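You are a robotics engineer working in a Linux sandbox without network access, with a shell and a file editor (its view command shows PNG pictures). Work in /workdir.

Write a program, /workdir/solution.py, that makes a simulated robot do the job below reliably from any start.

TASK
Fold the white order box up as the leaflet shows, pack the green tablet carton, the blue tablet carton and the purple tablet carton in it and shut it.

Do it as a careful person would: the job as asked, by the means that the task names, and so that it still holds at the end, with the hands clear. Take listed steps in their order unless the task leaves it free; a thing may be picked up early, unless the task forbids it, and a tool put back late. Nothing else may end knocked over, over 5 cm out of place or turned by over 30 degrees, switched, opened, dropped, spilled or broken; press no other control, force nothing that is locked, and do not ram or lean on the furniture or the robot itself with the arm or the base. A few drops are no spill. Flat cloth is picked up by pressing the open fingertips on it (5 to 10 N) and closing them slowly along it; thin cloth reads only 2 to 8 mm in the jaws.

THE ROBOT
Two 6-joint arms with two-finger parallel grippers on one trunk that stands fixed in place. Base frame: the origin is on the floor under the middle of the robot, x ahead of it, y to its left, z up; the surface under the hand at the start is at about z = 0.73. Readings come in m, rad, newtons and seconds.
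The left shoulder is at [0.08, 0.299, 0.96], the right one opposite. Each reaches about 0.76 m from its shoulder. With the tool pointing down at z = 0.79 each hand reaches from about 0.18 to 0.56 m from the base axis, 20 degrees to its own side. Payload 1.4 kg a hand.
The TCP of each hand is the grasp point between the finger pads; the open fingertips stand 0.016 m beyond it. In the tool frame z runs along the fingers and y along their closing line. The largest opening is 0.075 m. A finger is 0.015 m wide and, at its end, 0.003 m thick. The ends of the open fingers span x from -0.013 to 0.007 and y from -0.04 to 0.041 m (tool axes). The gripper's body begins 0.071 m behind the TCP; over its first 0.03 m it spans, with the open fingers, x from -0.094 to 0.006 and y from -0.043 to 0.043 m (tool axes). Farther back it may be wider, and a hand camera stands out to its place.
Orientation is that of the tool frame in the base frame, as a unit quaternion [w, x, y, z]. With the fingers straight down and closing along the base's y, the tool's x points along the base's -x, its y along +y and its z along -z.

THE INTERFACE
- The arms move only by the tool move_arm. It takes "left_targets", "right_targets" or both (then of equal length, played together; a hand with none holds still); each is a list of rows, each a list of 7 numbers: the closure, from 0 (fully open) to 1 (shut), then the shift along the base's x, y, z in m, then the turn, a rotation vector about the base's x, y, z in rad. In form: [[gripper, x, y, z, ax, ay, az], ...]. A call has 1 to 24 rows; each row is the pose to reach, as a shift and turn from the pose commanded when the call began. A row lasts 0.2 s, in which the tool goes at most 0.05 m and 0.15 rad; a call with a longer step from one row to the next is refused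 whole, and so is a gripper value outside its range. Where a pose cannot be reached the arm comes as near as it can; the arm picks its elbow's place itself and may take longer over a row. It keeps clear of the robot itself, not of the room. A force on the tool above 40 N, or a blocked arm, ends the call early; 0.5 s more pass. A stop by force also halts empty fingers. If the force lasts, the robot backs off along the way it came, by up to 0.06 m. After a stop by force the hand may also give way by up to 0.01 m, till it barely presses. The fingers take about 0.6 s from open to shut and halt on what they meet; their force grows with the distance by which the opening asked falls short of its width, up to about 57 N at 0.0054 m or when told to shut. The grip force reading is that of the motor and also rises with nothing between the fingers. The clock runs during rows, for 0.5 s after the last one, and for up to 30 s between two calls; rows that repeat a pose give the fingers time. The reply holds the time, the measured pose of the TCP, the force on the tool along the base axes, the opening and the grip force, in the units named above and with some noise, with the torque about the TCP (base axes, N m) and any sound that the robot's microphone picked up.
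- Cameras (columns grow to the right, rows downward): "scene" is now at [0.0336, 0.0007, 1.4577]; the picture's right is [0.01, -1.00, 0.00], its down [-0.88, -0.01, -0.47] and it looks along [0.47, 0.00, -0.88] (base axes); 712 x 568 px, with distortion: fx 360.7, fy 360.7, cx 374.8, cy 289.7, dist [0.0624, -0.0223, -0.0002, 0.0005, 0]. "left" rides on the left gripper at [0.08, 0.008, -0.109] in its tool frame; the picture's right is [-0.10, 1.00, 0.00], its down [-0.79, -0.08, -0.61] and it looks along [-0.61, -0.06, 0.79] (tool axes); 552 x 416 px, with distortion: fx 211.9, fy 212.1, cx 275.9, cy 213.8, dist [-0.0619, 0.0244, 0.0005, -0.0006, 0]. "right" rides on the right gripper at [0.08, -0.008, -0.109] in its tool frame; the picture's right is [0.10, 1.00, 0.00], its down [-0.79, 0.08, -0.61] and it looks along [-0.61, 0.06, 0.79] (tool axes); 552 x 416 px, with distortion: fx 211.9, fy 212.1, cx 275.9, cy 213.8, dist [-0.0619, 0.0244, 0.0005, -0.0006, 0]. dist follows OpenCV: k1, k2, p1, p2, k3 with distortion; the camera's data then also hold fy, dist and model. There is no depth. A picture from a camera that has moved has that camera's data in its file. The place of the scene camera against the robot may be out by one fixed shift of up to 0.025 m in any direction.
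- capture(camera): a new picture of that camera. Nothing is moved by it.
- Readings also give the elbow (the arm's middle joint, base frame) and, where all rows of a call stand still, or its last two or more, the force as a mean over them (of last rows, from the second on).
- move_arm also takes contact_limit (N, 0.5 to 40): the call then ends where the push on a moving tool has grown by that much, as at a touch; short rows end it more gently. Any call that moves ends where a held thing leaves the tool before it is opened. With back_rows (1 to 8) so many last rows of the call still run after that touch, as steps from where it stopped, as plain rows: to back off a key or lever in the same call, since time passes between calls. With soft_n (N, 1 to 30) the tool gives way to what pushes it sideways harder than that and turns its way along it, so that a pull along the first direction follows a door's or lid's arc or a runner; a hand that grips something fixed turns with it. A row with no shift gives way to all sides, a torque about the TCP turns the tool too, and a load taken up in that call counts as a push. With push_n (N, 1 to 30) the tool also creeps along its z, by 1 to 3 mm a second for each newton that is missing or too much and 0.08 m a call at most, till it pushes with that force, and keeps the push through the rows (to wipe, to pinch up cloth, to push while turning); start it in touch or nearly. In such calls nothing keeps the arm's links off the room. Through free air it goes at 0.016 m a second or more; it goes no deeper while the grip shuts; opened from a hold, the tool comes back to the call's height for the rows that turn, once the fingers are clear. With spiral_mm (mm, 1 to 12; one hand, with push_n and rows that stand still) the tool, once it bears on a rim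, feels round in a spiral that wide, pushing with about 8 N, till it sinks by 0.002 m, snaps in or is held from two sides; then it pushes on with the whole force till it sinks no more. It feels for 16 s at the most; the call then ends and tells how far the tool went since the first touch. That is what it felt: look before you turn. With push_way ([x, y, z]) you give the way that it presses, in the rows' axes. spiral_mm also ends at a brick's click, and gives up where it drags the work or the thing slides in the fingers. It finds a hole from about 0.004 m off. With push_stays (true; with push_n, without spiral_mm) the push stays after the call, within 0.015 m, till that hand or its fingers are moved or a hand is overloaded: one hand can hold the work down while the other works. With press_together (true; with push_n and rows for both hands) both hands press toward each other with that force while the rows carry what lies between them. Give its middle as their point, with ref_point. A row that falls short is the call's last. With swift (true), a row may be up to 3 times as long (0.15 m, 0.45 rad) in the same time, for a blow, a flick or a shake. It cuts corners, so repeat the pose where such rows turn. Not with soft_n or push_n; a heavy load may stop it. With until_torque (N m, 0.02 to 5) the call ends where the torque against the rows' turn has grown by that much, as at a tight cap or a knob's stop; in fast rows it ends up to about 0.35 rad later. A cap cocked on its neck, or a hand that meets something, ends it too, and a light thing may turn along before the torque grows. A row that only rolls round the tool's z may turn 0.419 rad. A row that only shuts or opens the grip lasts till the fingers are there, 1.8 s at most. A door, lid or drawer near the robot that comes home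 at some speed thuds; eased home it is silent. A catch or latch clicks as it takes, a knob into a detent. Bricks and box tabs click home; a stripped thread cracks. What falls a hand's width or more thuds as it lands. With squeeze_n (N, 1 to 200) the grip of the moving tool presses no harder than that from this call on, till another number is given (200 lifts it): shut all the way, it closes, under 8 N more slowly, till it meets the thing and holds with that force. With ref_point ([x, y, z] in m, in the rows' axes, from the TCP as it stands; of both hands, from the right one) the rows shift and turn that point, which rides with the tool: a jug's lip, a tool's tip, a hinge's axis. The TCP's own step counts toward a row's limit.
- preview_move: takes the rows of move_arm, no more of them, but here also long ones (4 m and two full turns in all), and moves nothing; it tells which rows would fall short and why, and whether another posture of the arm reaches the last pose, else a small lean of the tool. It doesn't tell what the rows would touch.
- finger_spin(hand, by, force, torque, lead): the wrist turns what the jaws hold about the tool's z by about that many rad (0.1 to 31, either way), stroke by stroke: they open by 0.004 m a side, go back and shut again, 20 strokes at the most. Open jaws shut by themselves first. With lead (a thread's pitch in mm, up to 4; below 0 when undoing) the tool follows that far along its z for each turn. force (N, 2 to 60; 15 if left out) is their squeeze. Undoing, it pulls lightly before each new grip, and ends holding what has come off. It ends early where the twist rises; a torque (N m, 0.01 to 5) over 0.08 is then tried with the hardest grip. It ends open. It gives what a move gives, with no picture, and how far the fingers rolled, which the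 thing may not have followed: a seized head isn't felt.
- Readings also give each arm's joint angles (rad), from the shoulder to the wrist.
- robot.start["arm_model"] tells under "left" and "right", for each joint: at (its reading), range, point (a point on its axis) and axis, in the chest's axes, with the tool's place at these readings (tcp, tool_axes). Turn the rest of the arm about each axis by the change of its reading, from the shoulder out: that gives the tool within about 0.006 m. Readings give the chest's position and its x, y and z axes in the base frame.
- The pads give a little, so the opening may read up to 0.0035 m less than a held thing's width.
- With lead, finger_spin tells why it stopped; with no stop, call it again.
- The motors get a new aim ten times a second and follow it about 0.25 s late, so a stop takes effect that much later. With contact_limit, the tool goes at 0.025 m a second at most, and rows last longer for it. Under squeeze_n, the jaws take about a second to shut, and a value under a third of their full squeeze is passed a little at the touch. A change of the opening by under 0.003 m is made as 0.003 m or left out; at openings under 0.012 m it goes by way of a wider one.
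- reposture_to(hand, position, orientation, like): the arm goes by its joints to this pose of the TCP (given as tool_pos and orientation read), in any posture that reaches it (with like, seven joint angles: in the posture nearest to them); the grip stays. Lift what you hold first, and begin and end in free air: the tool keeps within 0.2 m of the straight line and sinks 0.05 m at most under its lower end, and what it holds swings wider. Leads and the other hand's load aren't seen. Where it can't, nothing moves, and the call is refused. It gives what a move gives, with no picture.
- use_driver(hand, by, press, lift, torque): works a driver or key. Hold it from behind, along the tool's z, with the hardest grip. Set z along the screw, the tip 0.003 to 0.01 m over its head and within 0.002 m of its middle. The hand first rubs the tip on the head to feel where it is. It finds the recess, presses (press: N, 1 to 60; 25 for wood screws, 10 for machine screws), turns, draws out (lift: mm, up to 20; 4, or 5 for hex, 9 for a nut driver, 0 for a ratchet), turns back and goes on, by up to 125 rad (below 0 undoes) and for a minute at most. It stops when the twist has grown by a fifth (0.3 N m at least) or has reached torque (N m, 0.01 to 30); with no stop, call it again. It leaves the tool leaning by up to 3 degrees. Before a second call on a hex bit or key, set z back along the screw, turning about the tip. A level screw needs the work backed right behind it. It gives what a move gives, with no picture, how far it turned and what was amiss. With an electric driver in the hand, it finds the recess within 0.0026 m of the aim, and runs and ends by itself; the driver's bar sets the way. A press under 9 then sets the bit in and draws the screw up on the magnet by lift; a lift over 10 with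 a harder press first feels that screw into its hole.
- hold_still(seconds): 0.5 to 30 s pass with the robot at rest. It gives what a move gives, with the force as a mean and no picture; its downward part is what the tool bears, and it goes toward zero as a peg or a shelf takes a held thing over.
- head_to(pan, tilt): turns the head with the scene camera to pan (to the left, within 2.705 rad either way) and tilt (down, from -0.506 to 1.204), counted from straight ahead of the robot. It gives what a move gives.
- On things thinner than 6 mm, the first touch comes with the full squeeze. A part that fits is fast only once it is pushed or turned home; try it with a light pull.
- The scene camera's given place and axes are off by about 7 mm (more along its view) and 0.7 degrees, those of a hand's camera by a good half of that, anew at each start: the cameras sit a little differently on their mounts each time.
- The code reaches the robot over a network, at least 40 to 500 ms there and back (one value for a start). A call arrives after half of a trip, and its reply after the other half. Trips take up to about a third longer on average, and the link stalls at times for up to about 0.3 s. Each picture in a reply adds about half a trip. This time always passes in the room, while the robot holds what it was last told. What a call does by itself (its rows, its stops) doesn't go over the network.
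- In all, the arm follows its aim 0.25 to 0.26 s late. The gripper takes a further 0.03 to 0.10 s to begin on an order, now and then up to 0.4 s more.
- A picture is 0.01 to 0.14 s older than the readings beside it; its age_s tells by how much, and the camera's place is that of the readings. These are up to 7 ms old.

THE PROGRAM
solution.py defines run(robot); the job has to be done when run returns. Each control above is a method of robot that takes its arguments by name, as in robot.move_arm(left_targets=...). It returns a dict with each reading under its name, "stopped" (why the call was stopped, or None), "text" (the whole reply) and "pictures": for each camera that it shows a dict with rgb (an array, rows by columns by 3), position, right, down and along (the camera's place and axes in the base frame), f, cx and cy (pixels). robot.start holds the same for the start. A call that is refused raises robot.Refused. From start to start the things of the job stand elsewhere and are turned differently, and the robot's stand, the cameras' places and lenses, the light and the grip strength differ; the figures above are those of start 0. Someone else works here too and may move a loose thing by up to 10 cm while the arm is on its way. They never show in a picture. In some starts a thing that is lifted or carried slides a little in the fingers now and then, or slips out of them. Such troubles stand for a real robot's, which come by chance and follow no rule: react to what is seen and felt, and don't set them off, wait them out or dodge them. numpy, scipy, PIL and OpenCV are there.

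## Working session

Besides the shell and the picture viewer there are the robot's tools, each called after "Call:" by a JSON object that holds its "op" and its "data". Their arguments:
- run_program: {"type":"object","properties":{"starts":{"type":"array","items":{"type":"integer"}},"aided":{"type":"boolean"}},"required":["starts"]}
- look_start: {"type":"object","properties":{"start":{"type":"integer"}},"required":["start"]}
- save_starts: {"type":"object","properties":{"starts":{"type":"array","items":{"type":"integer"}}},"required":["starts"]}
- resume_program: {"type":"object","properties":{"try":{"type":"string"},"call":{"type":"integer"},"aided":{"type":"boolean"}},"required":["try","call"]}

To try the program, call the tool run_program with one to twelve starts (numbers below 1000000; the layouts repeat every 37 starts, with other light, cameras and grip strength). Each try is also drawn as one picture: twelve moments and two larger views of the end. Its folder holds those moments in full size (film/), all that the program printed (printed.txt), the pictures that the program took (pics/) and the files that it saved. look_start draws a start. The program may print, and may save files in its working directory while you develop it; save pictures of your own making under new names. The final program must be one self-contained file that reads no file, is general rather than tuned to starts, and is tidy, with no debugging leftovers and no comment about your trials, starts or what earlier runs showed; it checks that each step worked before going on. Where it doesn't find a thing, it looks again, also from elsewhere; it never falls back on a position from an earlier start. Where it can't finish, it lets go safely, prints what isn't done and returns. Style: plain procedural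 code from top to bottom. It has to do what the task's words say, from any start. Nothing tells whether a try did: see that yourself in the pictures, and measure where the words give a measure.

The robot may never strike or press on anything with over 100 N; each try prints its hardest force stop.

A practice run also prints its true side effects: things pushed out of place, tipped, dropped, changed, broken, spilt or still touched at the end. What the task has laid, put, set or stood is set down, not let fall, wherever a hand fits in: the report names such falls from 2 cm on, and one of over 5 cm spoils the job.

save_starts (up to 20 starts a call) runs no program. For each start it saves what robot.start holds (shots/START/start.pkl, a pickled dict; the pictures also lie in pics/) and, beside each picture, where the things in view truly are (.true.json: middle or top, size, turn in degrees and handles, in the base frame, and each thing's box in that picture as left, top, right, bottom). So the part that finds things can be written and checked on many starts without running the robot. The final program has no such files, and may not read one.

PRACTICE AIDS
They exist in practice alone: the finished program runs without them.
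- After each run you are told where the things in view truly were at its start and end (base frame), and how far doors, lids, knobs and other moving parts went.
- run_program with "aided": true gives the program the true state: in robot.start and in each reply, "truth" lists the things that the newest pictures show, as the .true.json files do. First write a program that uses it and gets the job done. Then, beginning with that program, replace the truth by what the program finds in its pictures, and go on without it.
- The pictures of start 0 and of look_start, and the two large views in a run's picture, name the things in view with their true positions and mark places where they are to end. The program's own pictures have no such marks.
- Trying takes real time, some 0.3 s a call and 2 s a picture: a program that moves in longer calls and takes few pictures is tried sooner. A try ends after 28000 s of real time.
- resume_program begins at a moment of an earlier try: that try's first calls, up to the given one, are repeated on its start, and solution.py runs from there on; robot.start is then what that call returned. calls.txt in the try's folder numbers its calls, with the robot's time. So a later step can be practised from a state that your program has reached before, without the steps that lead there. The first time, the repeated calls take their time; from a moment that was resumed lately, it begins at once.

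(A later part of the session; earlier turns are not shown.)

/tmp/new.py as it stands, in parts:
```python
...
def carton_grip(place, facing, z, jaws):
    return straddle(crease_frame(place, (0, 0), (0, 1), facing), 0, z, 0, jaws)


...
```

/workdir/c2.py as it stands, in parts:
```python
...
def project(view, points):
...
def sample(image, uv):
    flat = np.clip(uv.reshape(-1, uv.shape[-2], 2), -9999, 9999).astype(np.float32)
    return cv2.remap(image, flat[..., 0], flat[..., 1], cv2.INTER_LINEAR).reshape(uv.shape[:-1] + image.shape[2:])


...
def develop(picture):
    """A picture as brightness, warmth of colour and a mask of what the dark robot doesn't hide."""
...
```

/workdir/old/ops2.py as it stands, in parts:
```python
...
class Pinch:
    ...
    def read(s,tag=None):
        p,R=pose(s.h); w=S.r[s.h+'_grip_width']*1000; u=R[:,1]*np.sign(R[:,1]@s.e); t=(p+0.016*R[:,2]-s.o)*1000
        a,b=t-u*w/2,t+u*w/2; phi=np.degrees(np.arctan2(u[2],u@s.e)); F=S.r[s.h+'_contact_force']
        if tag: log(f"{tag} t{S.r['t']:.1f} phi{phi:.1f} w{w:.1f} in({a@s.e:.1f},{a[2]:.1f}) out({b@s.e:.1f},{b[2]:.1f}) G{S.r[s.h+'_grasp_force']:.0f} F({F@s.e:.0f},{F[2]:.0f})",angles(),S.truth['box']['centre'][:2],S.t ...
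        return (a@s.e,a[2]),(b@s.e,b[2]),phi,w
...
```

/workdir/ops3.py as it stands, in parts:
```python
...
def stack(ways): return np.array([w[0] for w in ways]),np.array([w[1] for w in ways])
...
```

View /workdir/pics/v1.png

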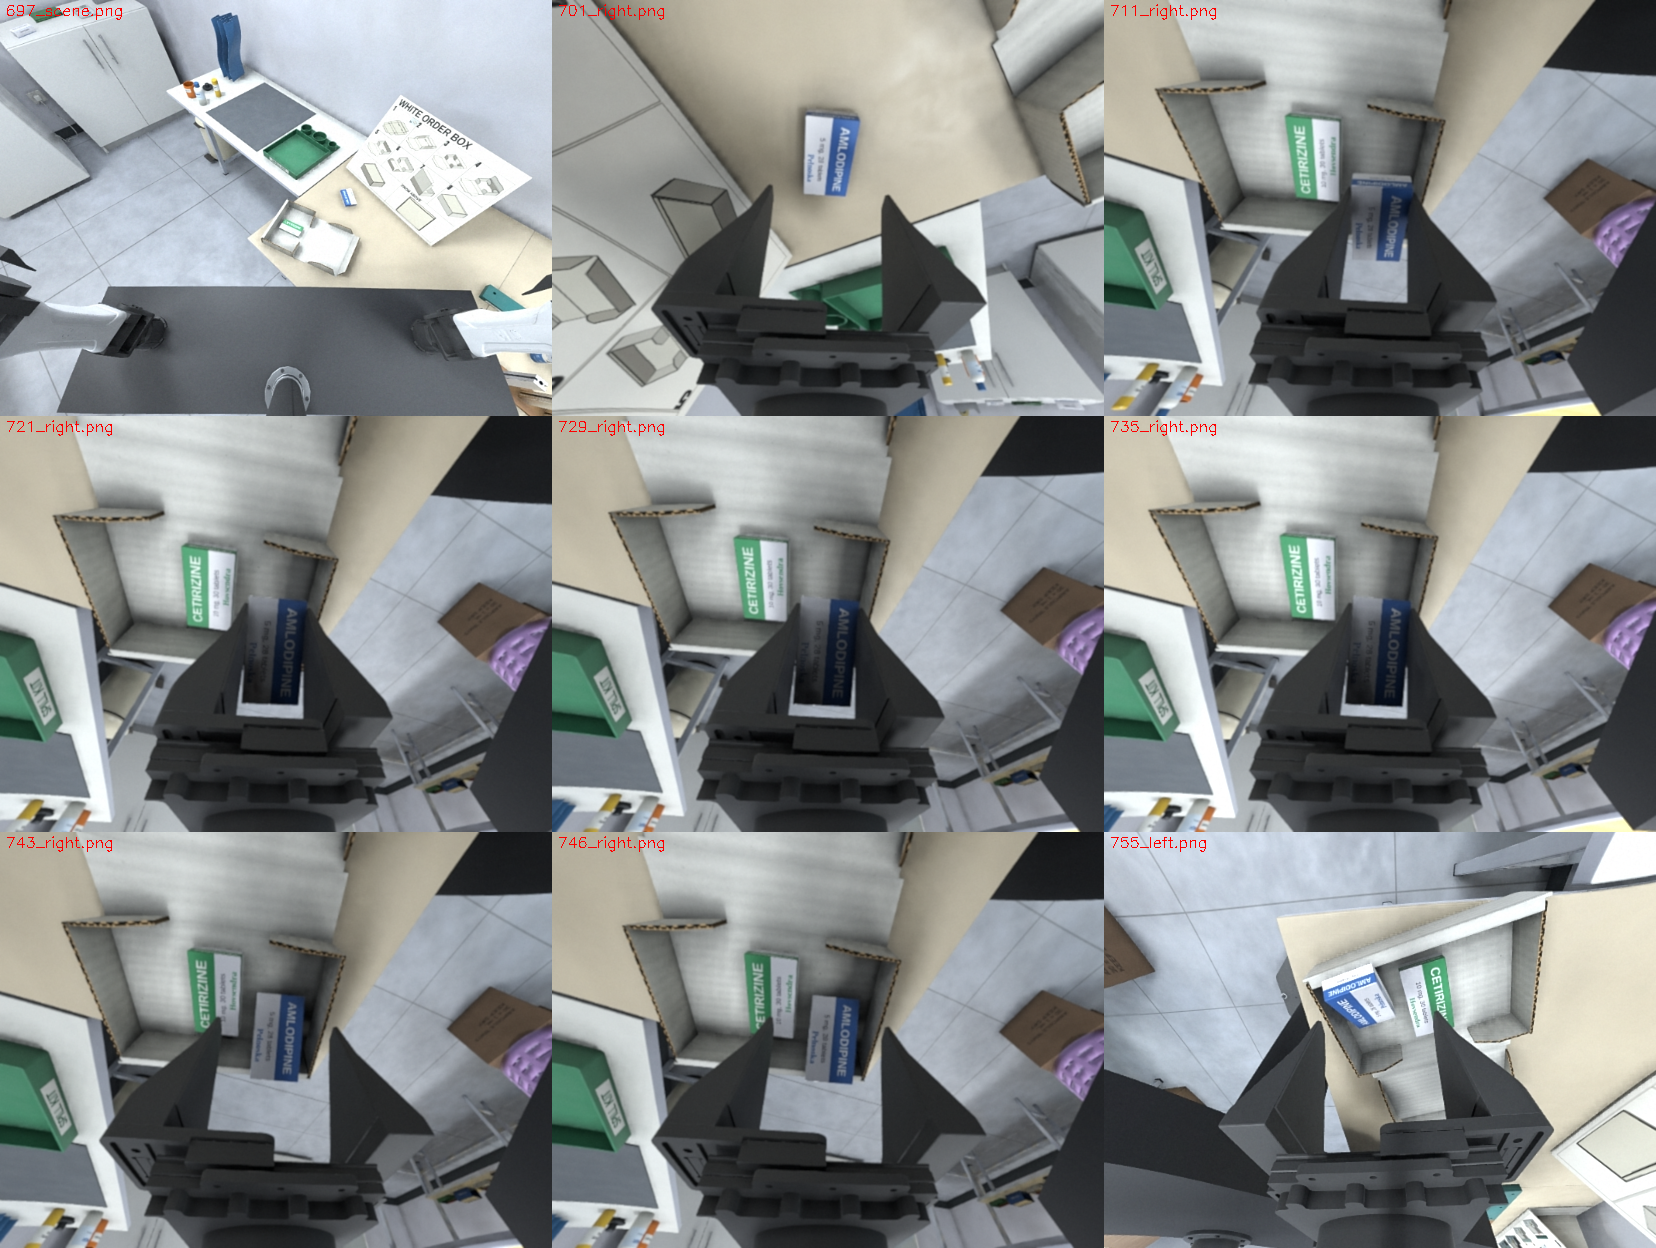

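```bash
cd /workdir && cat runs/098_start267/pics/711_right.json; echo; cat c1.py
```

```text
{"position": [0.3177, -0.0645, 0.9263], "right": [-0.9109, 0.4122, 0.0177], "down": [0.3538, 0.7583, 0.5476], "along": [0.2122, 0.5051, -0.8366], "f": 211.9, "cx": 275.9, "cy": 213.8, "fy": 212.1, "dist": [-0.0619, 0.0244, 0.0005, -0.0006, 0], "model": "radial", "age_s": 0.092}
"""Fold the white order box, pack the three tablet cartons in it and shut it."""
import re
from contextlib import suppress
from types import SimpleNamespace

import cv2
import numpy as np
from scipy import ndimage, sparse
from scipy.sparse.csgraph import dijkstra
from scipy.spatial.transform import Rotation

S = SimpleNamespace()          # everything that the program knows at the moment
HANDS = ('left', 'right')
TABLE = 0.73
UP = np.array([0, 0, 1.0])


class Stuck(Exception):
    """The job can't go on; the text says what isn't done."""


class Halted(Exception):
    """A move ended before its last waypoint."""


class Moved(Exception):
    """A thing isn't where it was, so the plan has to be made anew."""


def sind(a):
    return np.sin(np.radians(a))


def cosd(a):
    return np.cos(np.radians(a))


def dot(a, b):
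    return (a * b).sum(-1)


def turn(vector):
    return Rotation.from_rotvec(vector).as_matrix()


def turn_vector(R):
    return Rotation.from_matrix(R).as_rotvec()


def about(axis, degrees):
    return turn(np.multiply.outer(np.radians(degrees), axis))


def wrap(degrees):
    return (degrees + 180) % 360 - 180


def other(hand):
    return HANDS[1 - HANDS.index(hand)]


# ---------------------------------------------------------------- the arms

SHOULDER = {'left': np.array([0.06, 0.3, 0.96]), 'right': np.array([0.06, -0.3, 0.96])}
UPPER_ARM, FOREARM, ELBOW_BEND, HAND_LINK = 0.264, np.hypot(0.06, 0.245), np.arctan2(0.06, 0.245), 0.074
WRIST = np.array([0.044, 0, 0.1662])       # from the wrist to the TCP, tool axes
TIP = np.array([0, 0, 0.016])
DOWN = np.diag([-1.0, 1, -1])
JOINT_LOW = np.array([-2.5, -1.536, 0.3, -1.536, -1.536, -2.06])
JOINT_HIGH = np.array([2.5, 2.06, 3.05, 1.536, 1.536, 2.06])
JOINT_STIFFNESS = np.array([80, 80, 80, 10, 10, 10.0])
# How far each joint usually stays behind its command through sag, and through friction.
USUAL_LAG = np.r_[np.zeros(6), 0.004, 0.016, 0.01, 0.018, 0.018, 0.016]
FARTHEST_LEAD = 0.095                      # an arm that stays farther behind its command counts as blocked
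OPEN = 75.0                                # jaw openings are in mm


def joints_for(hand, p, R):
    """The six joint angles that put the TCP at p, R (any number of poses at once)."""
    z = R[..., 2]
    wrist = p - R @ WRIST - SHOULDER[hand]
    swing = np.arctan2(wrist[..., 1], wrist[..., 0])
    out = np.stack([np.cos(swing), np.sin(swing), 0 * swing], -1)
    pitch = np.arctan2(dot(z, out), z[..., 2]) % (2 * np.pi)
    axis = np.cos(pitch)[..., None] * out - np.sin(pitch)[..., None] * UP
    far = dot(wrist, out) - 0.02 - HAND_LINK * np.sin(pitch)
    high = wrist[..., 2] - HAND_LINK * np.cos(pitch)
    bend = np.arccos(np.clip((far ** 2 + high ** 2 - UPPER_ARM ** 2 - FOREARM ** 2) / (2 * UPPER_ARM * FOREARM), -1, 1))
    lift = np.arctan2(far, high) - np.arctan2(FOREARM * np.sin(bend), UPPER_ARM + FOREARM * np.cos(bend))
    elbow = bend + ELBOW_BEND
    sideways = -np.arcsin(np.clip(dot(z, np.cross(UP, out)), -1, 1))
    roll = np.arctan2(dot(R[..., 0], np.cross(z, axis)), dot(R[..., 0], axis))
    return np.stack([swing, lift, elbow, pitch - lift - elbow, sideways, roll], -1)


def pose_for(hand, q):
    """The TCP's position, axes and Jacobian at the joint angles q."""
    q = np.moveaxis(q, -1, 0)[..., None]
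    out = np.concatenate([np.cos(q[0]), np.sin(q[0]), 0 * q[0]], -1)
    side = np.cross(UP, out)
    pitch = q[1] + q[2] + q[3]
    upper, fore, link, axis = (np.sin(a) * out + np.cos(a) * UP
                               for a in (q[1], q[1] + q[2] - ELBOW_BEND, pitch, pitch + np.pi / 2))
    z = np.cos(q[4]) * link - np.sin(q[4]) * side
    x = np.cos(q[5]) * axis + np.sin(q[5]) * np.cross(z, axis)
    R = np.stack([x, np.cross(z, x), z], -1)
    points = SHOULDER[hand] + np.cumsum([0 * out, 0.02 * out, UPPER_ARM * upper, FOREARM * fore, HAND_LINK * link, 0 * out], 0)
    p = points[5] + R @ WRIST
    axes = np.array([UP + 0 * out, side, side, side, axis, z])
    return p, R, np.moveaxis(np.concatenate([np.cross(axes, p - points), axes], -1), 0, -1)


def give(hand, q, load):
    """How far the soft joints yield when the tool pushes with the load (force and torque)."""
    return (load[..., None] * pose_for(hand, q)[2]).sum(-2) / JOINT_STIFFNESS


def joint_margin(q):
    return np.minimum((q - JOINT_LOW) * [1, 1, 0.25, 1, 1, 1], JOINT_HIGH - q).min(-1)


def spheres(hand, p, R, jaws=OPEN):
    """Centres and radii of spheres that cover the fingers (the first six), the hand and the forearm."""
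    y = jaws / 2000
    own = [(x, s * (y + dy), z, r) for x, dy, z, r in
           ((-0.001, 0.002, 0.009, 0.008), (-0.012, 0.005, -0.015, 0.016), (-0.028, 0.004, -0.05, 0.028)) for s in (1, -1)]
    own += [(x, s * 0.02, -0.09, 0.032) for x in (-0.068, -0.02) for s in (1, -1)]
    own = np.array(own + [(-0.044, 0, -0.125, 0.036), (-0.044, 0, -0.166, 0.04),
                          (0.085, 0, -0.118, 0.032), (0.035, 0, -0.115, 0.022)])
    centres = p[..., None, :] + np.einsum('...ij,kj->...ki', R, own[:, :3])
    q = joints_for(hand, p, R)
    out = np.stack([np.cos(q[..., 0]), np.sin(q[..., 0]), 0 * q[..., 0]], -1)
    pitch = q[..., 1:4].sum(-1)
    link, axis, fore = (np.sin(a)[..., None] * out + np.cos(a)[..., None] * UP
                        for a in (pitch, pitch + np.pi / 2, q[..., 1] + q[..., 2] - ELBOW_BEND))
    wrist = centres[..., 11, :]
    arm = [wrist - 0.04 * axis] + [wrist - HAND_LINK * link - back * fore for back in (0, 0.06, 0.12, 0.18)]
    return np.concatenate([centres, np.stack(arm, -2)], -2), np.r_[own[:, 3], 0.038, 0.042, 0.04, 0.04, 0.04]


def gap(first, second):
    (a, ra), (b, rb) = first, second
    return (np.linalg.norm(a[..., :, None, :] - b[..., None, :, :], axis=-1) - ra[:, None] - rb).min((-1, -2))


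def read_pose(hand):
    R = Rotation.from_quat(np.roll(S.reply[hand + '_orientation'], -1)).as_matrix()
    return np.array(S.reply[hand + '_tool_pos']), R


def read_joints(hand):
    return joints_for(hand, *read_pose(hand))


def joint_error(hand):
    """How far the joints truly are from their readings, as far as the pictures have told."""
    return S.mean[ARM[hand]].reshape(2, 6).sum(0)


# For all the errors of the joints, the TCP is read right at a middling pose, but for a little droop.
TRIM = pose_for('left', joints_for('left', np.array([0.38, 0.3, 0.82]), DOWN))[2][:3]


def trim(hand):
    return TRIM @ S.mean[ARM[hand]][:6] + 0.0015 * UP


def true_pose(hand, q):
    """The TCP's position, axes and Jacobian when the joints read q."""
    p, R, J = pose_for(hand, q + joint_error(hand))
    return p - trim(hand), R, J


def pose(hand):
    return true_pose(hand, read_joints(hand))[:2]


def opening(hand):
    return S.reply[hand + '_grip_width'] * 1000


def waypoint(point, R, jaws, force=(0, 0, 0), at=TIP):
    """The tool's point `at` is to be at `point` and to push with `force` there."""
    lever = R @ at
    return SimpleNamespace(p=point - lever, R=R, jaws=jaws, load=np.r_[force, np.cross(lever, force)])


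def changed(w, **new):
    return SimpleNamespace(**{**vars(w), **new})


def forget_aim(hand):
    S.last_q[hand] = read_joints(hand)
    p, R = pose(hand)
    S.aim[hand] = changed(S.aim[hand], p=p, R=R, load=np.zeros(6))


def steps_between(a, b, count):
    swing = turn_vector(b.R @ a.R.T)
    return [changed(b, p=a.p + (b.p - a.p) * k, R=turn(swing * k) @ a.R, load=a.load + (b.load - a.load) * k)
            for k in np.arange(1, count + 1) / count]


def step_count(a, b, step, swing, push=np.inf):
    load = np.linalg.norm((b.load - a.load) * [1, 1, 0.6, 10, 10, 10])
    return 1 + int(max(np.linalg.norm(b.p - a.p) / step, np.linalg.norm(turn_vector(b.R @ a.R.T)) / swing, load / push))


def lag(hand):
    """How far the joints stay behind their commands through sag and friction."""
    return S.lag[hand][:6] + S.lag[hand][6:] * S.heading[hand]


def guess_command(hand, guess, doubt=1):
    """The robot has set the hand's commanded pose itself, to about the guess."""
    S.sent[hand], P = guess, S.lag_cov[hand]
    P[12:] = P[:, 12:] = 0
    P[12:, 12:] = np.diag(doubt * np.repeat([0.003, 0.02], 3)) ** 2
    forget_aim(hand)


def command_for(hand, w):
    """The pose to ask for so that the soft joints bring the tool to w and push as w says."""
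    q = joints_for(hand, w.p + trim(hand), w.R) - joint_error(hand)
    S.heading[hand] = np.clip(S.heading[hand] + (q - S.last_q[hand]) / 0.001, -1, 1)
    S.last_q[hand] = q
    lead = give(hand, q, w.load)
    lead *= FARTHEST_LEAD / max(np.linalg.norm(pose_for(hand, q)[2][:3] @ lead), FARTHEST_LEAD)
    p, R = pose_for(hand, np.clip(q + lag(hand) + lead, JOINT_LOW + 0.005, JOINT_HIGH - 0.005))[:2]
    return changed(w, p=p, R=R, aim=w)


def learn_lag(hand, before):
    """After a free move: from how far the joints stayed behind, update their sag and friction, and the pose commanded."""
    q, heading, (p, R) = read_joints(hand), S.heading[hand], S.sent[hand]
    slid = (abs(heading) > 0.99) & (((q - before) * heading > 0.002) | ((S.last_q[hand] - q) * heading > 0))
    S.lag[hand] = 0.9 * S.lag[hand] + 0.1 * USUAL_LAG
    kept = np.repeat([0.9, 0.9, 1], 6)
    P = S.lag_cov[hand] * np.outer(kept, kept) + np.diag(np.repeat([0.0015, 0.001, 0], 6)) ** 2
    joints_per_move = np.linalg.inv(pose_for(hand, q)[2])
    H = np.hstack([np.eye(6), np.diag(heading), -joints_per_move[:, :3], -joints_per_move[:, 3:] @ R])[slid]
    gain = P @ H.T @ np.linalg.inv(H @ P @ H.T + np.eye(len(H)) * 0.004 ** 2)
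    change = gain @ np.clip(joints_for(hand, p, R) - q - lag(hand), -0.06, 0.06)[slid]
    S.lag[hand] = np.clip(S.lag[hand] + change[:12], USUAL_LAG * 0.3 - 0.01 * (USUAL_LAG == 0), USUAL_LAG + 0.012)
    S.sent[hand], S.lag_cov[hand] = (p + change[12:15], R @ turn(change[15:])), P - gain @ H @ P


def rows_for(hand, path, step, swing):
    """The poses to ask for on the way through the waypoints; each knows the waypoints that are still to come."""
    aim, rows = S.aim[hand], [changed(S.aim[hand], p=S.sent[hand][0], R=S.sent[hand][1])]
    for i, target in enumerate(path):
        for w in steps_between(aim, target, step_count(aim, target, step, swing, 4)):
            asked = changed(command_for(hand, w), to_come=path[i:])
            rows += steps_between(rows[-1], asked, step_count(rows[-1], asked, 0.048, 0.145))
        aim = target
    return rows[1:]


def go(hand, *path, step=0.025, swing=0.1, free=False, **options):
    """Lead a hand through the waypoints; `free` says that it touches nothing and may fall short on the way."""
    before, rows, breaks = read_joints(hand), rows_for(hand, path, step, swing), 0
    while rows:
        call, (p, R) = rows[:24], S.sent[hand]
        targets = [np.r_[np.clip(1 - w.jaws / OPEN, 0, 1), w.p - p, turn_vector(w.R @ R.T)].tolist() for w in call]
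        S.reply = S.robot.move_arm(**{hand + '_targets': targets}, **options)
        S.clicks += S.reply['text'].count('click')
        stop, short = S.reply['stopped'], re.search(r'out of reach.*?row (\d+).*?short by ([\d.]+) m', S.reply['text'])
        count = int(short[1]) if short else len(call)          # a row that falls short is the call's last
        last = call[count - 1]
        S.sent[hand], S.aim[hand] = (last.p, last.R), last.aim
        if stop:
            holding, breaks = S.aim[other(hand)], breaks + 1
            for each in HANDS:
                guess_command(each, read_pose(each), 1 if each == hand else 0.4)
            if 'left the tool' not in stop or last.jaws <= 0 or breaks > 3:
                raise Halted(stop)
            # Card that only lay between the open jaws has slid on: both hands take up their work again.
            if holding.load.any():
                go(other(hand), holding)
            rows = rows_for(hand, rows[int(re.search(r'\d+', stop)[0]) - 1].to_come, step, swing)
        elif short and float(short[2]) > 0.002:
            guess_command(hand, pose_for(hand, read_joints(hand) + lag(hand))[:2], 1.5)
            breaks += 1
            if not free or breaks > 3:
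                raise Halted('out of reach')
            rows = rows_for(hand, last.to_come[1:], step, swing)
        else:
            rows = rows[count:]
    if free and not breaks and read_joints(hand)[2] > 0.8 and np.linalg.norm(S.reply[hand + '_contact_force']) < 6.5:
        learn_lag(hand, before)


def wait(seconds=0.5):
    S.reply = S.robot.hold_still(seconds=seconds)
    S.clicks += S.reply['text'].count('click')


def settle(hand, tolerance=0.0015):
    """Take out what the joints' friction left of the last free move."""
    for _ in range(2):
        if np.linalg.norm(pose(hand)[0] - S.aim[hand].p) > tolerance:
            S.last_q[hand] = read_joints(hand)
            go(hand, S.aim[hand], free=True)


def raised(w, height, **new):
    return changed(w, p=w.p + height * UP, load=np.zeros(6), **new)


def come_down(hand, *path):
    """A free move that ends close over something: the last stretch is slow, so that a touch is soft."""
    go(hand, *path[:-1], raised(path[-1], 0.016), free=True)
    settle(hand, 0.004)
    go(hand, path[-1], step=0.007, free=True)
```

```bash
cd /workdir && cat c2.py
```

```text
# ---------------------------------------------------------------- the box's shape

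def mirrored(outline):
    return [(-x, y) for x, y in outline[::-1]]


def symmetric(half):
    return half + mirrored(half)


CARD = 0.003
SIDE = [(86.5, -53.3), (127.2, -53.3), (127.2, 53.3), (86.5, 53.3)]
FRONT_EAR = [(88.7, -53.3), (88.7, -105.5), (115, -105.5), (125, -86), (125, -53.3)]
BACK_EAR = [(125.2, 53.3), (125.2, 79), (115, 99.3), (88.9, 99.3), (88.9, 53.3)]
WING = [(82, 101), (88, 102.7), (94, 106.3), (101, 113.7), (108.5, 125), (115, 139), (115, 179.3), (82, 192.3)]
SLOT = [(29.4, -52), (29.4, -48), (65, -48), (65, -52)]
SLOTS = [SLOT, mirrored(SLOT)]
# Each panel on the flat blank (mm; x to the box's right, y toward the lid):
# what it hangs on, a point of its crease, the way from the crease into it, and its outline.
PANELS = {
    'floor': (None, (0, 0), (0, 1), symmetric([(86.5, -56.5), (86.5, 56.5)])),
    'right side': ('floor', (86.5, 0), (1, 0), SIDE),
    'left side': ('floor', (-86.5, 0), (-1, 0), mirrored(SIDE)),
    'right front ear': ('right side', (107, -53.3), (0, -1), FRONT_EAR),
    'left front ear': ('left side', (-107, -53.3), (0, -1), mirrored(FRONT_EAR)),
    'right back ear': ('right side', (107, 53.3), (0, 1), BACK_EAR),
    'left back ear': ('left side', (-107, 53.3), (0, 1), mirrored(BACK_EAR)),
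    'front wall': ('floor', (0, -56.5), (0, -1), symmetric([(86.5, -97.6), (86.5, -56.5)])),
    'wall top': ('front wall', (0, -97.6), (0, -1), symmetric([(83.3, -104.4), (83.3, -97.6)])),
    'inner wall': ('wall top', (0, -104.4), (0, -1), symmetric(
        [(29.5, -142.2), (31, -145.3), (63.5, -145.3), (65, -142.2), (80.5, -142.2), (83.2, -104.4)])),
    'back wall': ('floor', (0, 56.5), (0, 1), symmetric([(86.5, 56.5), (86.5, 96.5), (82, 97.6)])),
    'lid': ('back wall', (0, 97.6), (0, 1), symmetric([(82, 97.6), (82, 199), (76.5, 200.6)])),
    'right lid wing': ('lid', (82, 159), (1, 0), WING),
    'left lid wing': ('lid', (-82, 159), (-1, 0), mirrored(WING)),
    'lid flap': ('lid', (0, 200.6), (0, 1), symmetric([(76.5, 200.6), (65.5, 233.3)])),
}
NAMES = list(PANELS)

# One Kalman filter holds the box (x, y, turn and the 14 fold angles), the error of the scene camera
# and, for each arm, the lasting and the momentary errors of its joints.
BOX, SCENE = slice(0, 17), slice(17, 23)
ARM = {'left': slice(23, 35), 'right': slice(35, 47)}
FOLD = {name: 2 + i for i, name in enumerate(NAMES) if i}


def angle(name):
    return S.mean[FOLD[name]]


def expect(index, value, spread):
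    """Replace what the filter holds at index by a new guess."""
    index = np.arange(len(S.mean))[index].reshape(-1)
    S.mean[index] = value
    S.cov[index, :] = S.cov[:, index] = 0
    S.cov[index, index] = np.square(spread)


def loosen(shift, degrees):
    """The box may have slid by about so much."""
    S.cov[:3, :3] += np.diag([shift, shift, degrees]) ** 2


def apart(first, second):
    """How far two places (x, y, turn) differ, a turn counting as its way at 0.1 m."""
    return np.hypot(np.linalg.norm(first[:2] - second[:2]), 0.1 * np.radians(wrap(first[2] - second[2])))


def on_box(box, x, y, z):
    """The point that lies x, y mm from the middle of the box's floor and z mm over the table."""
    return np.array([box[0], box[1], TABLE]) + about(UP, box[2]) @ np.array([x, y, z]) / 1000


def panel_frames(box):
    """For each panel, the turn and the shift that take the flat blank to where it is."""
    R, t = [about(UP, box[2])], [np.array([box[0], box[1], TABLE + CARD / 2])]
    for fold, (parent, crease, (x, y), _) in zip(box[3:], list(PANELS.values())[1:]):
        j, crease = NAMES.index(parent), np.array([*crease, 0]) / 1000
        K = np.array([[0, 0, -x], [0, 0, -y], [x, y, 0]])
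        F = np.eye(3) + sind(fold) * K + (1 - cosd(fold)) * K @ K
        R.append(R[j] @ F)
        t.append(t[j] + R[j] @ (crease - F @ crease))
    return np.array(R), np.array(t)


def panel_corners(box):
    return [np.c_[np.array(panel[3]) / 1000, np.zeros(len(panel[3]))] @ R.T + t
            for panel, R, t in zip(PANELS.values(), *panel_frames(box))]


def cut_edge_points():
    """Points along all cut edges of the blank: panel number, x, y and the outward direction."""
    points = []
    for k, panel in enumerate(PANELS.values()):
        others = [np.float32(PANELS[name][3]) for name in NAMES if name != NAMES[k]]
        for outline in [panel[3]] + (SLOTS if k == 0 else []):
            for a, b in zip(np.array(outline, float), np.roll(outline, -1, 0)):
                length = np.linalg.norm(b - a)
                out = (b - a)[::-1] * [1, -1] / length
                count = int(length / 4 + 0.5)
                for p in a + np.outer((np.arange(count) + 0.5) / count, b - a):
                    if all(cv2.pointPolygonTest(o, tuple(p + 0.7 * out), False) <= 0 for o in others):
                        points.append((k, *p / 1000, *out))
    return np.array(points)


EDGE = cut_edge_points()
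OWNER = EDGE[:, 0].astype(int)


def inside(outline, p):
    a = np.array(outline) / 1000
    b = np.roll(a, -1, 0)
    x, y = p[:, :1], p[:, 1:2]
    crossing = a[:, 0] + (y - a[:, 1]) * (b[:, 0] - a[:, 0]) / (b[:, 1] - a[:, 1] + 1e-12)
    return (((a[:, 1] > y) != (b[:, 1] > y)) & (x < crossing)).sum(1) % 2 == 1


def ray_hits(eye, points, R, t):
    """For each panel, where the rays from the eye to the points meet it: 1 at the point, inf if missed."""
    hits = np.full((len(R), len(points)), np.inf)
    for k, panel in enumerate(PANELS.values()):
        start, way = (eye - t[k]) @ R[k], (points - eye) @ R[k]
        share = (np.sign(start[2]) * CARD / 2 - start[2]) / (way[:, 2] + 1e-12)
        p = start + share[:, None] * way
        met = (share > 0) & inside(panel[3], p)
        if k == 0:
            met &= ~inside(SLOTS[0], p) & ~inside(SLOTS[1], p)
        hits[k, met] = share[met]
    return hits


# ---------------------------------------------------------------- pictures

def project(view, points):
    d = (points - view.at) @ view.R
    x, y = np.moveaxis(d[..., :2] / np.maximum(d[..., 2:], 1e-3), -1, 0)
    k1, k2, p1, p2, k3 = view.dist
    r = np.minimum(x * x + y * y, 3)
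    s = 1 + r * (k1 + r * (k2 + r * k3))
    uv = np.stack([x * s + 2 * p1 * x * y + p2 * (r + 2 * x * x), y * s + p1 * (r + 2 * y * y) + 2 * p2 * x * y], -1)
    return uv * view.focal + view.middle


def sample(image, uv):
    flat = np.clip(uv.reshape(-1, uv.shape[-2], 2), -9999, 9999).astype(np.float32)
    return cv2.remap(image, flat[..., 0], flat[..., 1], cv2.INTER_LINEAR).reshape(uv.shape[:-1] + image.shape[2:])


def nudged(view, nudge):
    R = turn(nudge[3:])
    return changed(view, at=view.pivot + nudge[:3] + R @ (view.at - view.pivot), R=R @ view.R, pivot=view.pivot + nudge[:3])


def develop(picture):
    """A picture as brightness, warmth of colour and a mask of what the dark robot doesn't hide."""
    u, _, v = np.linalg.svd(np.array([picture['right'], picture['down'], picture['along']], float).T)
    rgb = cv2.GaussianBlur(picture['rgb'].astype(np.float32), (0, 0), 0.7) + 6
    light = np.log(rgb.mean(2))
    dark = cv2.morphologyEx(np.uint8(light < np.percentile(light, 90) - 0.95), cv2.MORPH_OPEN, np.ones((5, 5)))
    at = np.array(picture['position'], float)
    return SimpleNamespace(at=at, pivot=at, R=u @ v, dist=picture['dist'], focal=np.array([picture['f'], picture['fy']]),
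                           middle=np.array([picture['cx'], picture['cy']]), rgb=rgb, light=light,
                           warm=np.log(rgb[..., 0] / rgb[..., 2]), seen=1 - np.float32(cv2.dilate(dark, np.ones((7, 7)))))


# The outline of a fingertip as its hand's camera sees it: a point (mm; y from the pad outward)
# and a direction out of the finger, in tool axes.
FINGERTIP = np.array([(x, 0.3, z, 0, -1, 0) for x, z in ((4, 16), (1, 16), (-2, 16), (-4.5, 16), (-7.5, 14), (-10, 11.5))]
                     + [(7, y, z, 0, 1, 0.3) for y, z in ((2.8, 13), (3.4, 10), (4.1, 6), (4.8, 2), (5.6, -3), (6.6, -8))]
                     + [(6.6, 1.7, 15.4, 0.8, 0, 0.6)] * 3) / 1000
MOUNT_SHIFTS = np.stack(np.meshgrid(*[np.arange(-9, 9.1, 0.6) / 1000] * 3), -1).reshape(-1, 3)


def mount_shift(hand, view, p, R):
    """Where the camera truly sits on the hand (read at p, R), from where its pictures show the open fingertips."""
    if opening(hand) > OPEN - 0.5 and S.mount_looks[hand] < 8:
        tips = np.vstack([(FINGERTIP + [0, OPEN / 2000, 0, 0, 0, 0]) * [1, s, 1, 1, s, 1] for s in (1, -1)])
        outside, within = (sample(view.light, project(view, (tips[:, :3] + s * tips[:, 3:] - MOUNT_SHIFTS[:, None]) @ R.T + p))
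                           for s in (0.9, -0.9))
        S.mount_score[hand] += np.clip(outside - within, -1, 1).sum(1)
        S.mount_looks[hand] += 1
    score = S.mount_score[hand] / max(S.mount_looks[hand], 1) - dot(MOUNT_SHIFTS, MOUNT_SHIFTS) / 0.015 ** 2
    weight = np.exp((score - score.max()) * 2)
    return weight @ MOUNT_SHIFTS / weight.sum()


def picture(camera):
    """A new picture, placed as well as is known, and how the filter's state moves that camera."""
    wait()
    view = develop(S.robot.capture(camera=camera)['pictures'][camera])
    link = np.zeros((23, len(S.mean)))
    link[:17, BOX] = np.eye(17)
    if camera == 'scene':
        link[17:, SCENE] = np.eye(6)
        return changed(nudged(view, S.mean[SCENE]), link=link, camera=camera)
    p, R = read_pose(camera)
    mount_at, mount_R = S.mount.setdefault(camera, ((view.at - p) @ R, R.T @ view.R))
    R = view.R @ mount_R.T
    p = view.at - R @ mount_at
    mount_at = mount_at + mount_shift(camera, view, p, R)
    expect(slice(ARM[camera].start + 6, ARM[camera].stop), 0, np.radians([0.15, 0.15, 0.2, 0.35, 0.35, 0.3]))
    p, R, J = true_pose(camera, joints_for(camera, p, R))
    link[17:, ARM[camera]] = np.hstack([J - np.vstack([TRIM, 0 * TRIM]), J])
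    return changed(view, at=p + R @ mount_at, pivot=p, R=R @ mount_R, link=link, camera=camera)


def visible(view, points):
    d = (points - view.at) @ view.R
    return (np.hypot(d[..., 0], d[..., 1]) < 1.7 * d[..., 2]) & (sample(view.seen, project(view, points)) > 0.99)


def ground_grid(centre, reach, step):
    x, y = np.meshgrid(*[c + np.arange(-round(reach / step), round(reach / step) + 1) * step for c in centre[:2]], indexing='ij')
    return np.stack([x, y, np.full_like(x, TABLE)], -1)


def add_whiteness(view, box):
    """Rate each pixel from 0 (as warm as the table, or dark) to 1 (as neutral as the card)."""
    ground = ground_grid(box, 0.26, 0.008).reshape(-1, 3)
    ground = ground[visible(view, ground) & (np.hypot(*(ground[:, :2] - box[:2]).T) < 0.26)]
    if len(ground) < 50:
        view.white = 0 * view.light
        return
    warm, light = (sample(image, project(view, ground)) for image in (view.warm, view.light))
    bright = light > np.percentile(light, 90) - 0.5
    table = np.percentile(warm[bright], 93)
    for _ in range(3):
        table = np.median(warm[bright & (warm > table - 0.09)])
    # A strong light bleaches the table, but the card is still lighter than it, unlike the bluish floor.
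    lighter = (light > np.median(light[bright & (warm > table - 0.04)])) & (warm < table - 0.06)
    samples = [warm[pale & (warm > table - 0.42)] for pale in (bright & (warm < table - 0.13), lighter)]
    card = max([np.median(each) for each in samples if len(each) > 20] or [table - 0.25])
    lit = np.clip((view.light - np.percentile(light, 80) + 1.1) / 0.5, 0, 1)
    view.white = np.float32(np.clip((table - view.warm) / (table - card), 0, 1) * lit)
    view.levels = table, card #dev


def edge_places(box, face):
    R, t = panel_frames(box)
    return np.einsum('nij,nj->ni', R[OWNER], np.c_[EDGE[:, 1:3], face * CARD / 2]) + t[OWNER]


def contour(view, box):
    """The cut edges as the view would show them: pixel, direction across and how much each counts."""
    R, t = panel_frames(box)
    face = np.sign(dot(view.at - t, R[:, :, 2]))[OWNER]
    points = edge_places(box, face)
    normal = R[OWNER, :, 2]
    out = np.einsum('nij,nj->ni', R[OWNER, :, :2], EDGE[:, 3:])
    uv = project(view, points)
    along = project(view, points + 0.001 * np.cross(normal, out)) - uv
    size = np.linalg.norm(along, axis=1)
    across = along[:, ::-1] * [1, -1] / (size[:, None] + 1e-9)
    spread = dot(project(view, points + 0.001 * out) - uv, across)
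    across *= np.sign(spread)[:, None]
    beside = points + out * (0.0015 / np.maximum(abs(spread), 0.3))[:, None]
    hits = ray_hits(view.at, np.vstack([points, beside]), R, t)
    hits[np.tile(OWNER, 2), np.arange(2 * len(points))] = np.inf
    before, behind = hits.min(0).reshape(2, -1)
    cut_shows = dot(project(view, points - (face * CARD)[:, None] * normal) - uv, across) > 0.8
    tucked = ('front' in S.done) & np.char.endswith(NAMES, 'front ear')[OWNER]
    weight = ((before > 0.985) & visible(view, points) & ~tucked) * np.minimum(size * 4, 3) / 3
    return SimpleNamespace(uv=uv, across=across, face=face, weight=weight, plain=np.isinf(behind) | cut_shows)


def edge_strength(view, edges, reach, span):
    """How much the picture looks like each edge at each offset across it."""
    offsets = np.arange(-reach - span, reach + span + 0.01, 0.5)
    lines = edges.uv[:, None] + offsets[:, None] * edges.across[:, None]
    m = int(2 * span)
    kernel = np.r_[np.ones(m), 0, -np.ones(m)][None] / m
    white, light = (cv2.filter2D(sample(image, lines), -1, kernel)[:, m:-m] for image in (view.white, view.light))
    clear = cv2.erode(np.float32(sample(view.seen, lines) > 0.99), np.ones((1, 2 * m + 1)))[:, m:-m]
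    shade = np.where(edges.plain, 0.5, 1)[:, None] * np.minimum(abs(light) * 4, 0.6)
    return offsets[m:-m], np.maximum(white, shade) * clear


def agreement(view, box, reach=1):
    """For each edge point, its weight and how well the picture bears it out."""
    edges = contour(view, box)
    return edges.weight, np.minimum(edge_strength(view, edges, reach, 1.5)[1].max(1), 0.5) * 2


def fit(view, guess, prior, reaches):
    """Pull the box and the camera (17 + 6 numbers) from the guess onto the edges in the picture."""
    start = np.r_[S.mean[BOX], np.zeros(6)]
    state = np.r_[guess, np.zeros(23 - len(guess))]
    probes = np.r_[1e-4, 1e-4, np.full(15, 0.05), np.full(3, 1e-4), np.full(3, 5e-4)]
    for reach in reaches:
        edges = contour(nudged(view, state[17:]), state[BOX])
        offsets, strength = edge_strength(view, edges, reach, max(1.5, reach // 5))
        J = np.stack([dot(project(nudged(view, s[17:]), edge_places(s[BOX], edges.face)) - edges.uv, edges.across)
                      for s in state + np.diag(probes)], 1) / probes
        change = np.zeros(23)
        for width in np.maximum(reach * np.array([0.7, 0.5, 0.35, 0.25]), 0.8):
            vote = np.maximum(strength - 0.12, 0) ** 2 * np.exp(-0.5 * ((offsets - (J @ change)[:, None]) / width) ** 2)
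            total = vote.sum(1)
            weighted = J.T * edges.weight * total / (total + 0.15) / (width ** 2 + 1) / 3
            information = weighted @ J
            pull = np.linalg.solve(np.eye(23) + information @ prior,
                                   weighted @ (vote @ offsets / (total + 1e-9) + J @ (state - start)))
            change = start + prior @ pull - state
        state = state + change
    weight, match = agreement(nudged(view, state[17:]), state[BOX])
    return SimpleNamespace(state=state, pull=pull, information=information, quality=weight @ match / (weight.sum() + 10),
                           score=weight @ (match - 0.4))


def search(view, reach, turns):
    """The poses near the expected one at which the box's outline covers the white on the table, the best first."""
    step, box = 0.004, S.mean[BOX]
    ground = ground_grid(box, reach + 0.28, step)
    footing = look_up(S.footing, ground)
    white = np.float32((2 * sample(view.white, project(view, ground)) - 1) * visible(view, ground))
    white[(footing < 0) & (white > 0)] = 0
    found = []
    for degrees in turns:
        turned = box + degrees * np.eye(17)[2]
        shape = np.zeros((141, 141), np.uint8)
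        for corners in panel_corners(turned):
            shadow = view.at + (corners - view.at) * (view.at[2] - TABLE) / np.maximum(view.at[2] - corners[:, 2:], 0.02)
            cv2.fillPoly(shape, [np.int32(((shadow[:, 1::-1] - box[1::-1]) / step + 70) * 16)], 1, shift=4)
        rim = np.ones((7, 7))
        pattern = 2.0 * shape - cv2.dilate(shape, rim) - 0.7 * cv2.erode(shape, rim)
        scores = cv2.matchTemplate(white, np.float32(pattern), cv2.TM_CCORR)
        shift = np.array(np.unravel_index(scores.argmax(), scores.shape)) - (len(scores) - 1) / 2
        found.append((scores.max(), turned + np.r_[shift * step, np.zeros(15)]))
    poses = []
    for _, guess in sorted(found, key=lambda each: -each[0]):
        if all(apart(guess, each) > 0.02 for each in poses):
            poses.append(guess)
    return poses


def scan(view, box, index, values):
    """The box with one fold set to the value that the picture bears out best."""
    boxes = np.tile(box, (len(values), 1))
    boxes[:, index] = values
    return boxes[np.argmax([weight @ (match - 0.4) for weight, match in (agreement(view, each, 2) for each in boxes)])]


def believe(view, result):
    """Take a fit into the filter; gives the view with its camera put right."""
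    spread = S.cov @ view.link.T
    S.mean = S.mean + spread @ result.pull
    S.cov = S.cov - spread @ np.linalg.solve(np.eye(23) + result.information @ view.link @ spread, result.information) @ spread.T
    S.cov = (S.cov + S.cov.T) / 2
    if view.camera != 'scene':
        p, R = pose(view.camera)
        S.aim[view.camera] = changed(S.aim[view.camera], p=p, R=R)
    return nudged(view, result.state[17:])


def refit(view, guess, prior, unsure):
    """Fit the box from a guess, trying each fold in `unsure` all through its range."""
    result = fit(view, guess, prior, (12, 8, 4, 3, 2))
    for name, (low, high) in unsure.items():
        box = scan(nudged(view, result.state[17:]), result.state[BOX], FOLD[name], np.arange(low, high + 1, 3))
        result = fit(view, np.r_[box, result.state[17:]], prior, (6, 4, 3, 2))
    return result


def look(view, unsure=None, reach=0.12, turns=range(-40, 41, 4), least=0.5):
    """Update the box from a picture; `unsure` names folds with the range in which each may lie.

    Gives the view, or None if the box isn't seen within the reach and the turns of where it was expected.
    """
    unsure = unsure or {}
    loosen(0.0005, 0.2)
    S.cov[3:17, 3:17] += np.diag(S.mean[3:17] > 3) * 0.7 ** 2
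    for name in unsure:
        expect(FOLD[name], angle(name), 30)
    add_whiteness(view, S.mean[BOX])
    prior = view.link @ S.cov @ view.link.T
    result = max((refit(view, guess, prior, unsure) for guess in (S.mean[BOX], search(view, 0.03, range(-12, 13, 3))[0])),
                 key=lambda each: each.score)
    wide, doubtful = np.diag(np.r_[0.1, 0.1, 30, np.zeros(20)]) ** 2, result.quality < 0.6
    others = [refit(view, guess, prior + wide, unsure) for guess in search(view, reach, turns)[:4 if doubtful else 1]
              if doubtful or apart(guess, result.state) > 0.015]
    moved = max(others or [result], key=lambda each: each.score)
    if moved.quality > 0.54 and moved.score > 1.15 * max(result.score, 0) + 5:
        loosen(0.1, 30)
        result = moved
    S.quality = result.quality  #dev
    return believe(view, result) if result.quality > least else None
```

```bash
cd /workdir && cat > theld.py <<'EOF'
import glob,json,sys,pickle,numpy as np,cv2
from PIL import Image
exec(''.join(open(f'c{i}.py').read() for i in range(1,7)))
def note(*a): pass
def load(f):
    d=json.load(open(f[:-3]+'json')); d['rgb']=np.array(Image.open(f).convert('RGB')); return d
def mount(hand):
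    s=1 if hand=='left' else -1
    R=np.array([[-0.10*s,1,0],[-0.79,-0.08*s,-0.61],[-0.61,-0.06*s,0.79]]).T; u,_,v=np.linalg.svd(R)
    return np.array([0.08,0.008*s,-0.109]),u@v
def held_view(f,hand):
    v=develop(load(f)); at,R=mount(hand); w=carton_grip(np.array([0.4,0,0.]),1,6,40)
    v.at=w.p+w.R@at; v.R=w.R@R; return v,w
if __name__=='__main__':
    out=[]
    for run in sorted(glob.glob('runs/09[3-8]_*')):
        for f in sorted(glob.glob(run+'/pics/*_left.png')+glob.glob(run+'/pics/*_right.png')):
            hand='left' if 'left' in f else 'right'
            im=cv2.imread(f).astype(float)
            # fingers at about 40 mm: dark just outside the carton, and not dark where open jaws would be
            g=np.log(im.mean(2)+6); ref=np.percentile(g,90)
            v,w=held_view(f,hand)
            pts=lambda y:project(v,np.array([w.p+w.R@np.array([x,s*y,z])/1000 for s in(1,-1) for x in(-3,3) for z in(0,-8)]))
            inner=sample(np.float32(g),pts(24.5)); outer=sample(np.float32(g),pts(42))
            if (inner<ref-1.0).mean()>.8 and (outer>ref-1.0).mean()>.3:
                mid=sample(np.float32(g),pts(9))
                if (mid>ref-1.3).mean()>.4: out.append(f)
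    pickle.dump(out,open('held.pkl','wb')); print(len(out))
EOF
time python3 theld.py
```

```text
133
real	2m7.830s
user	2m2.182s
sys	0m1.755s
```

```bash
cd /workdir && cat > theld2.py <<'EOF'
from theld import *
fs=pickle.load(open('held.pkl','rb')); tiles=[]
for f in fs:
    hand='left' if 'left' in f else 'right'; v,w=held_view(f,hand)
    x,y=np.meshgrid(np.arange(65,-65,-1.),np.arange(-32,32,1.),indexing='ij')
    P=w.p+np.stack([x,y,0*x+5],-1)/1000@w.R.T
    t=np.clip(sample(v.rgb,project(v,P))/255,0,1)**.6*255; t=np.uint8(t[...,::-1]).copy()
    for r in(65-36,65+36): t[r,:8]=t[r,-8:]=(0,0,255)
    t=cv2.resize(t,None,fx=1.25,fy=1.25); cv2.putText(t,f.split('start')[1].split('/')[0]+hand[0]+f.split('/')[-1][:3],(0,10),0,.38,(0,255,255),1); tiles.append(t)
n=20; tiles+=[tiles[0]*0]*(-len(tiles)%n)
cv2.imwrite('pics/v1.png',np.vstack([np.hstack(tiles[i:i+n]) for i in range(0,len(tiles),n)]))
EOF
python3 theld2.py
```

```text
(no output)
```

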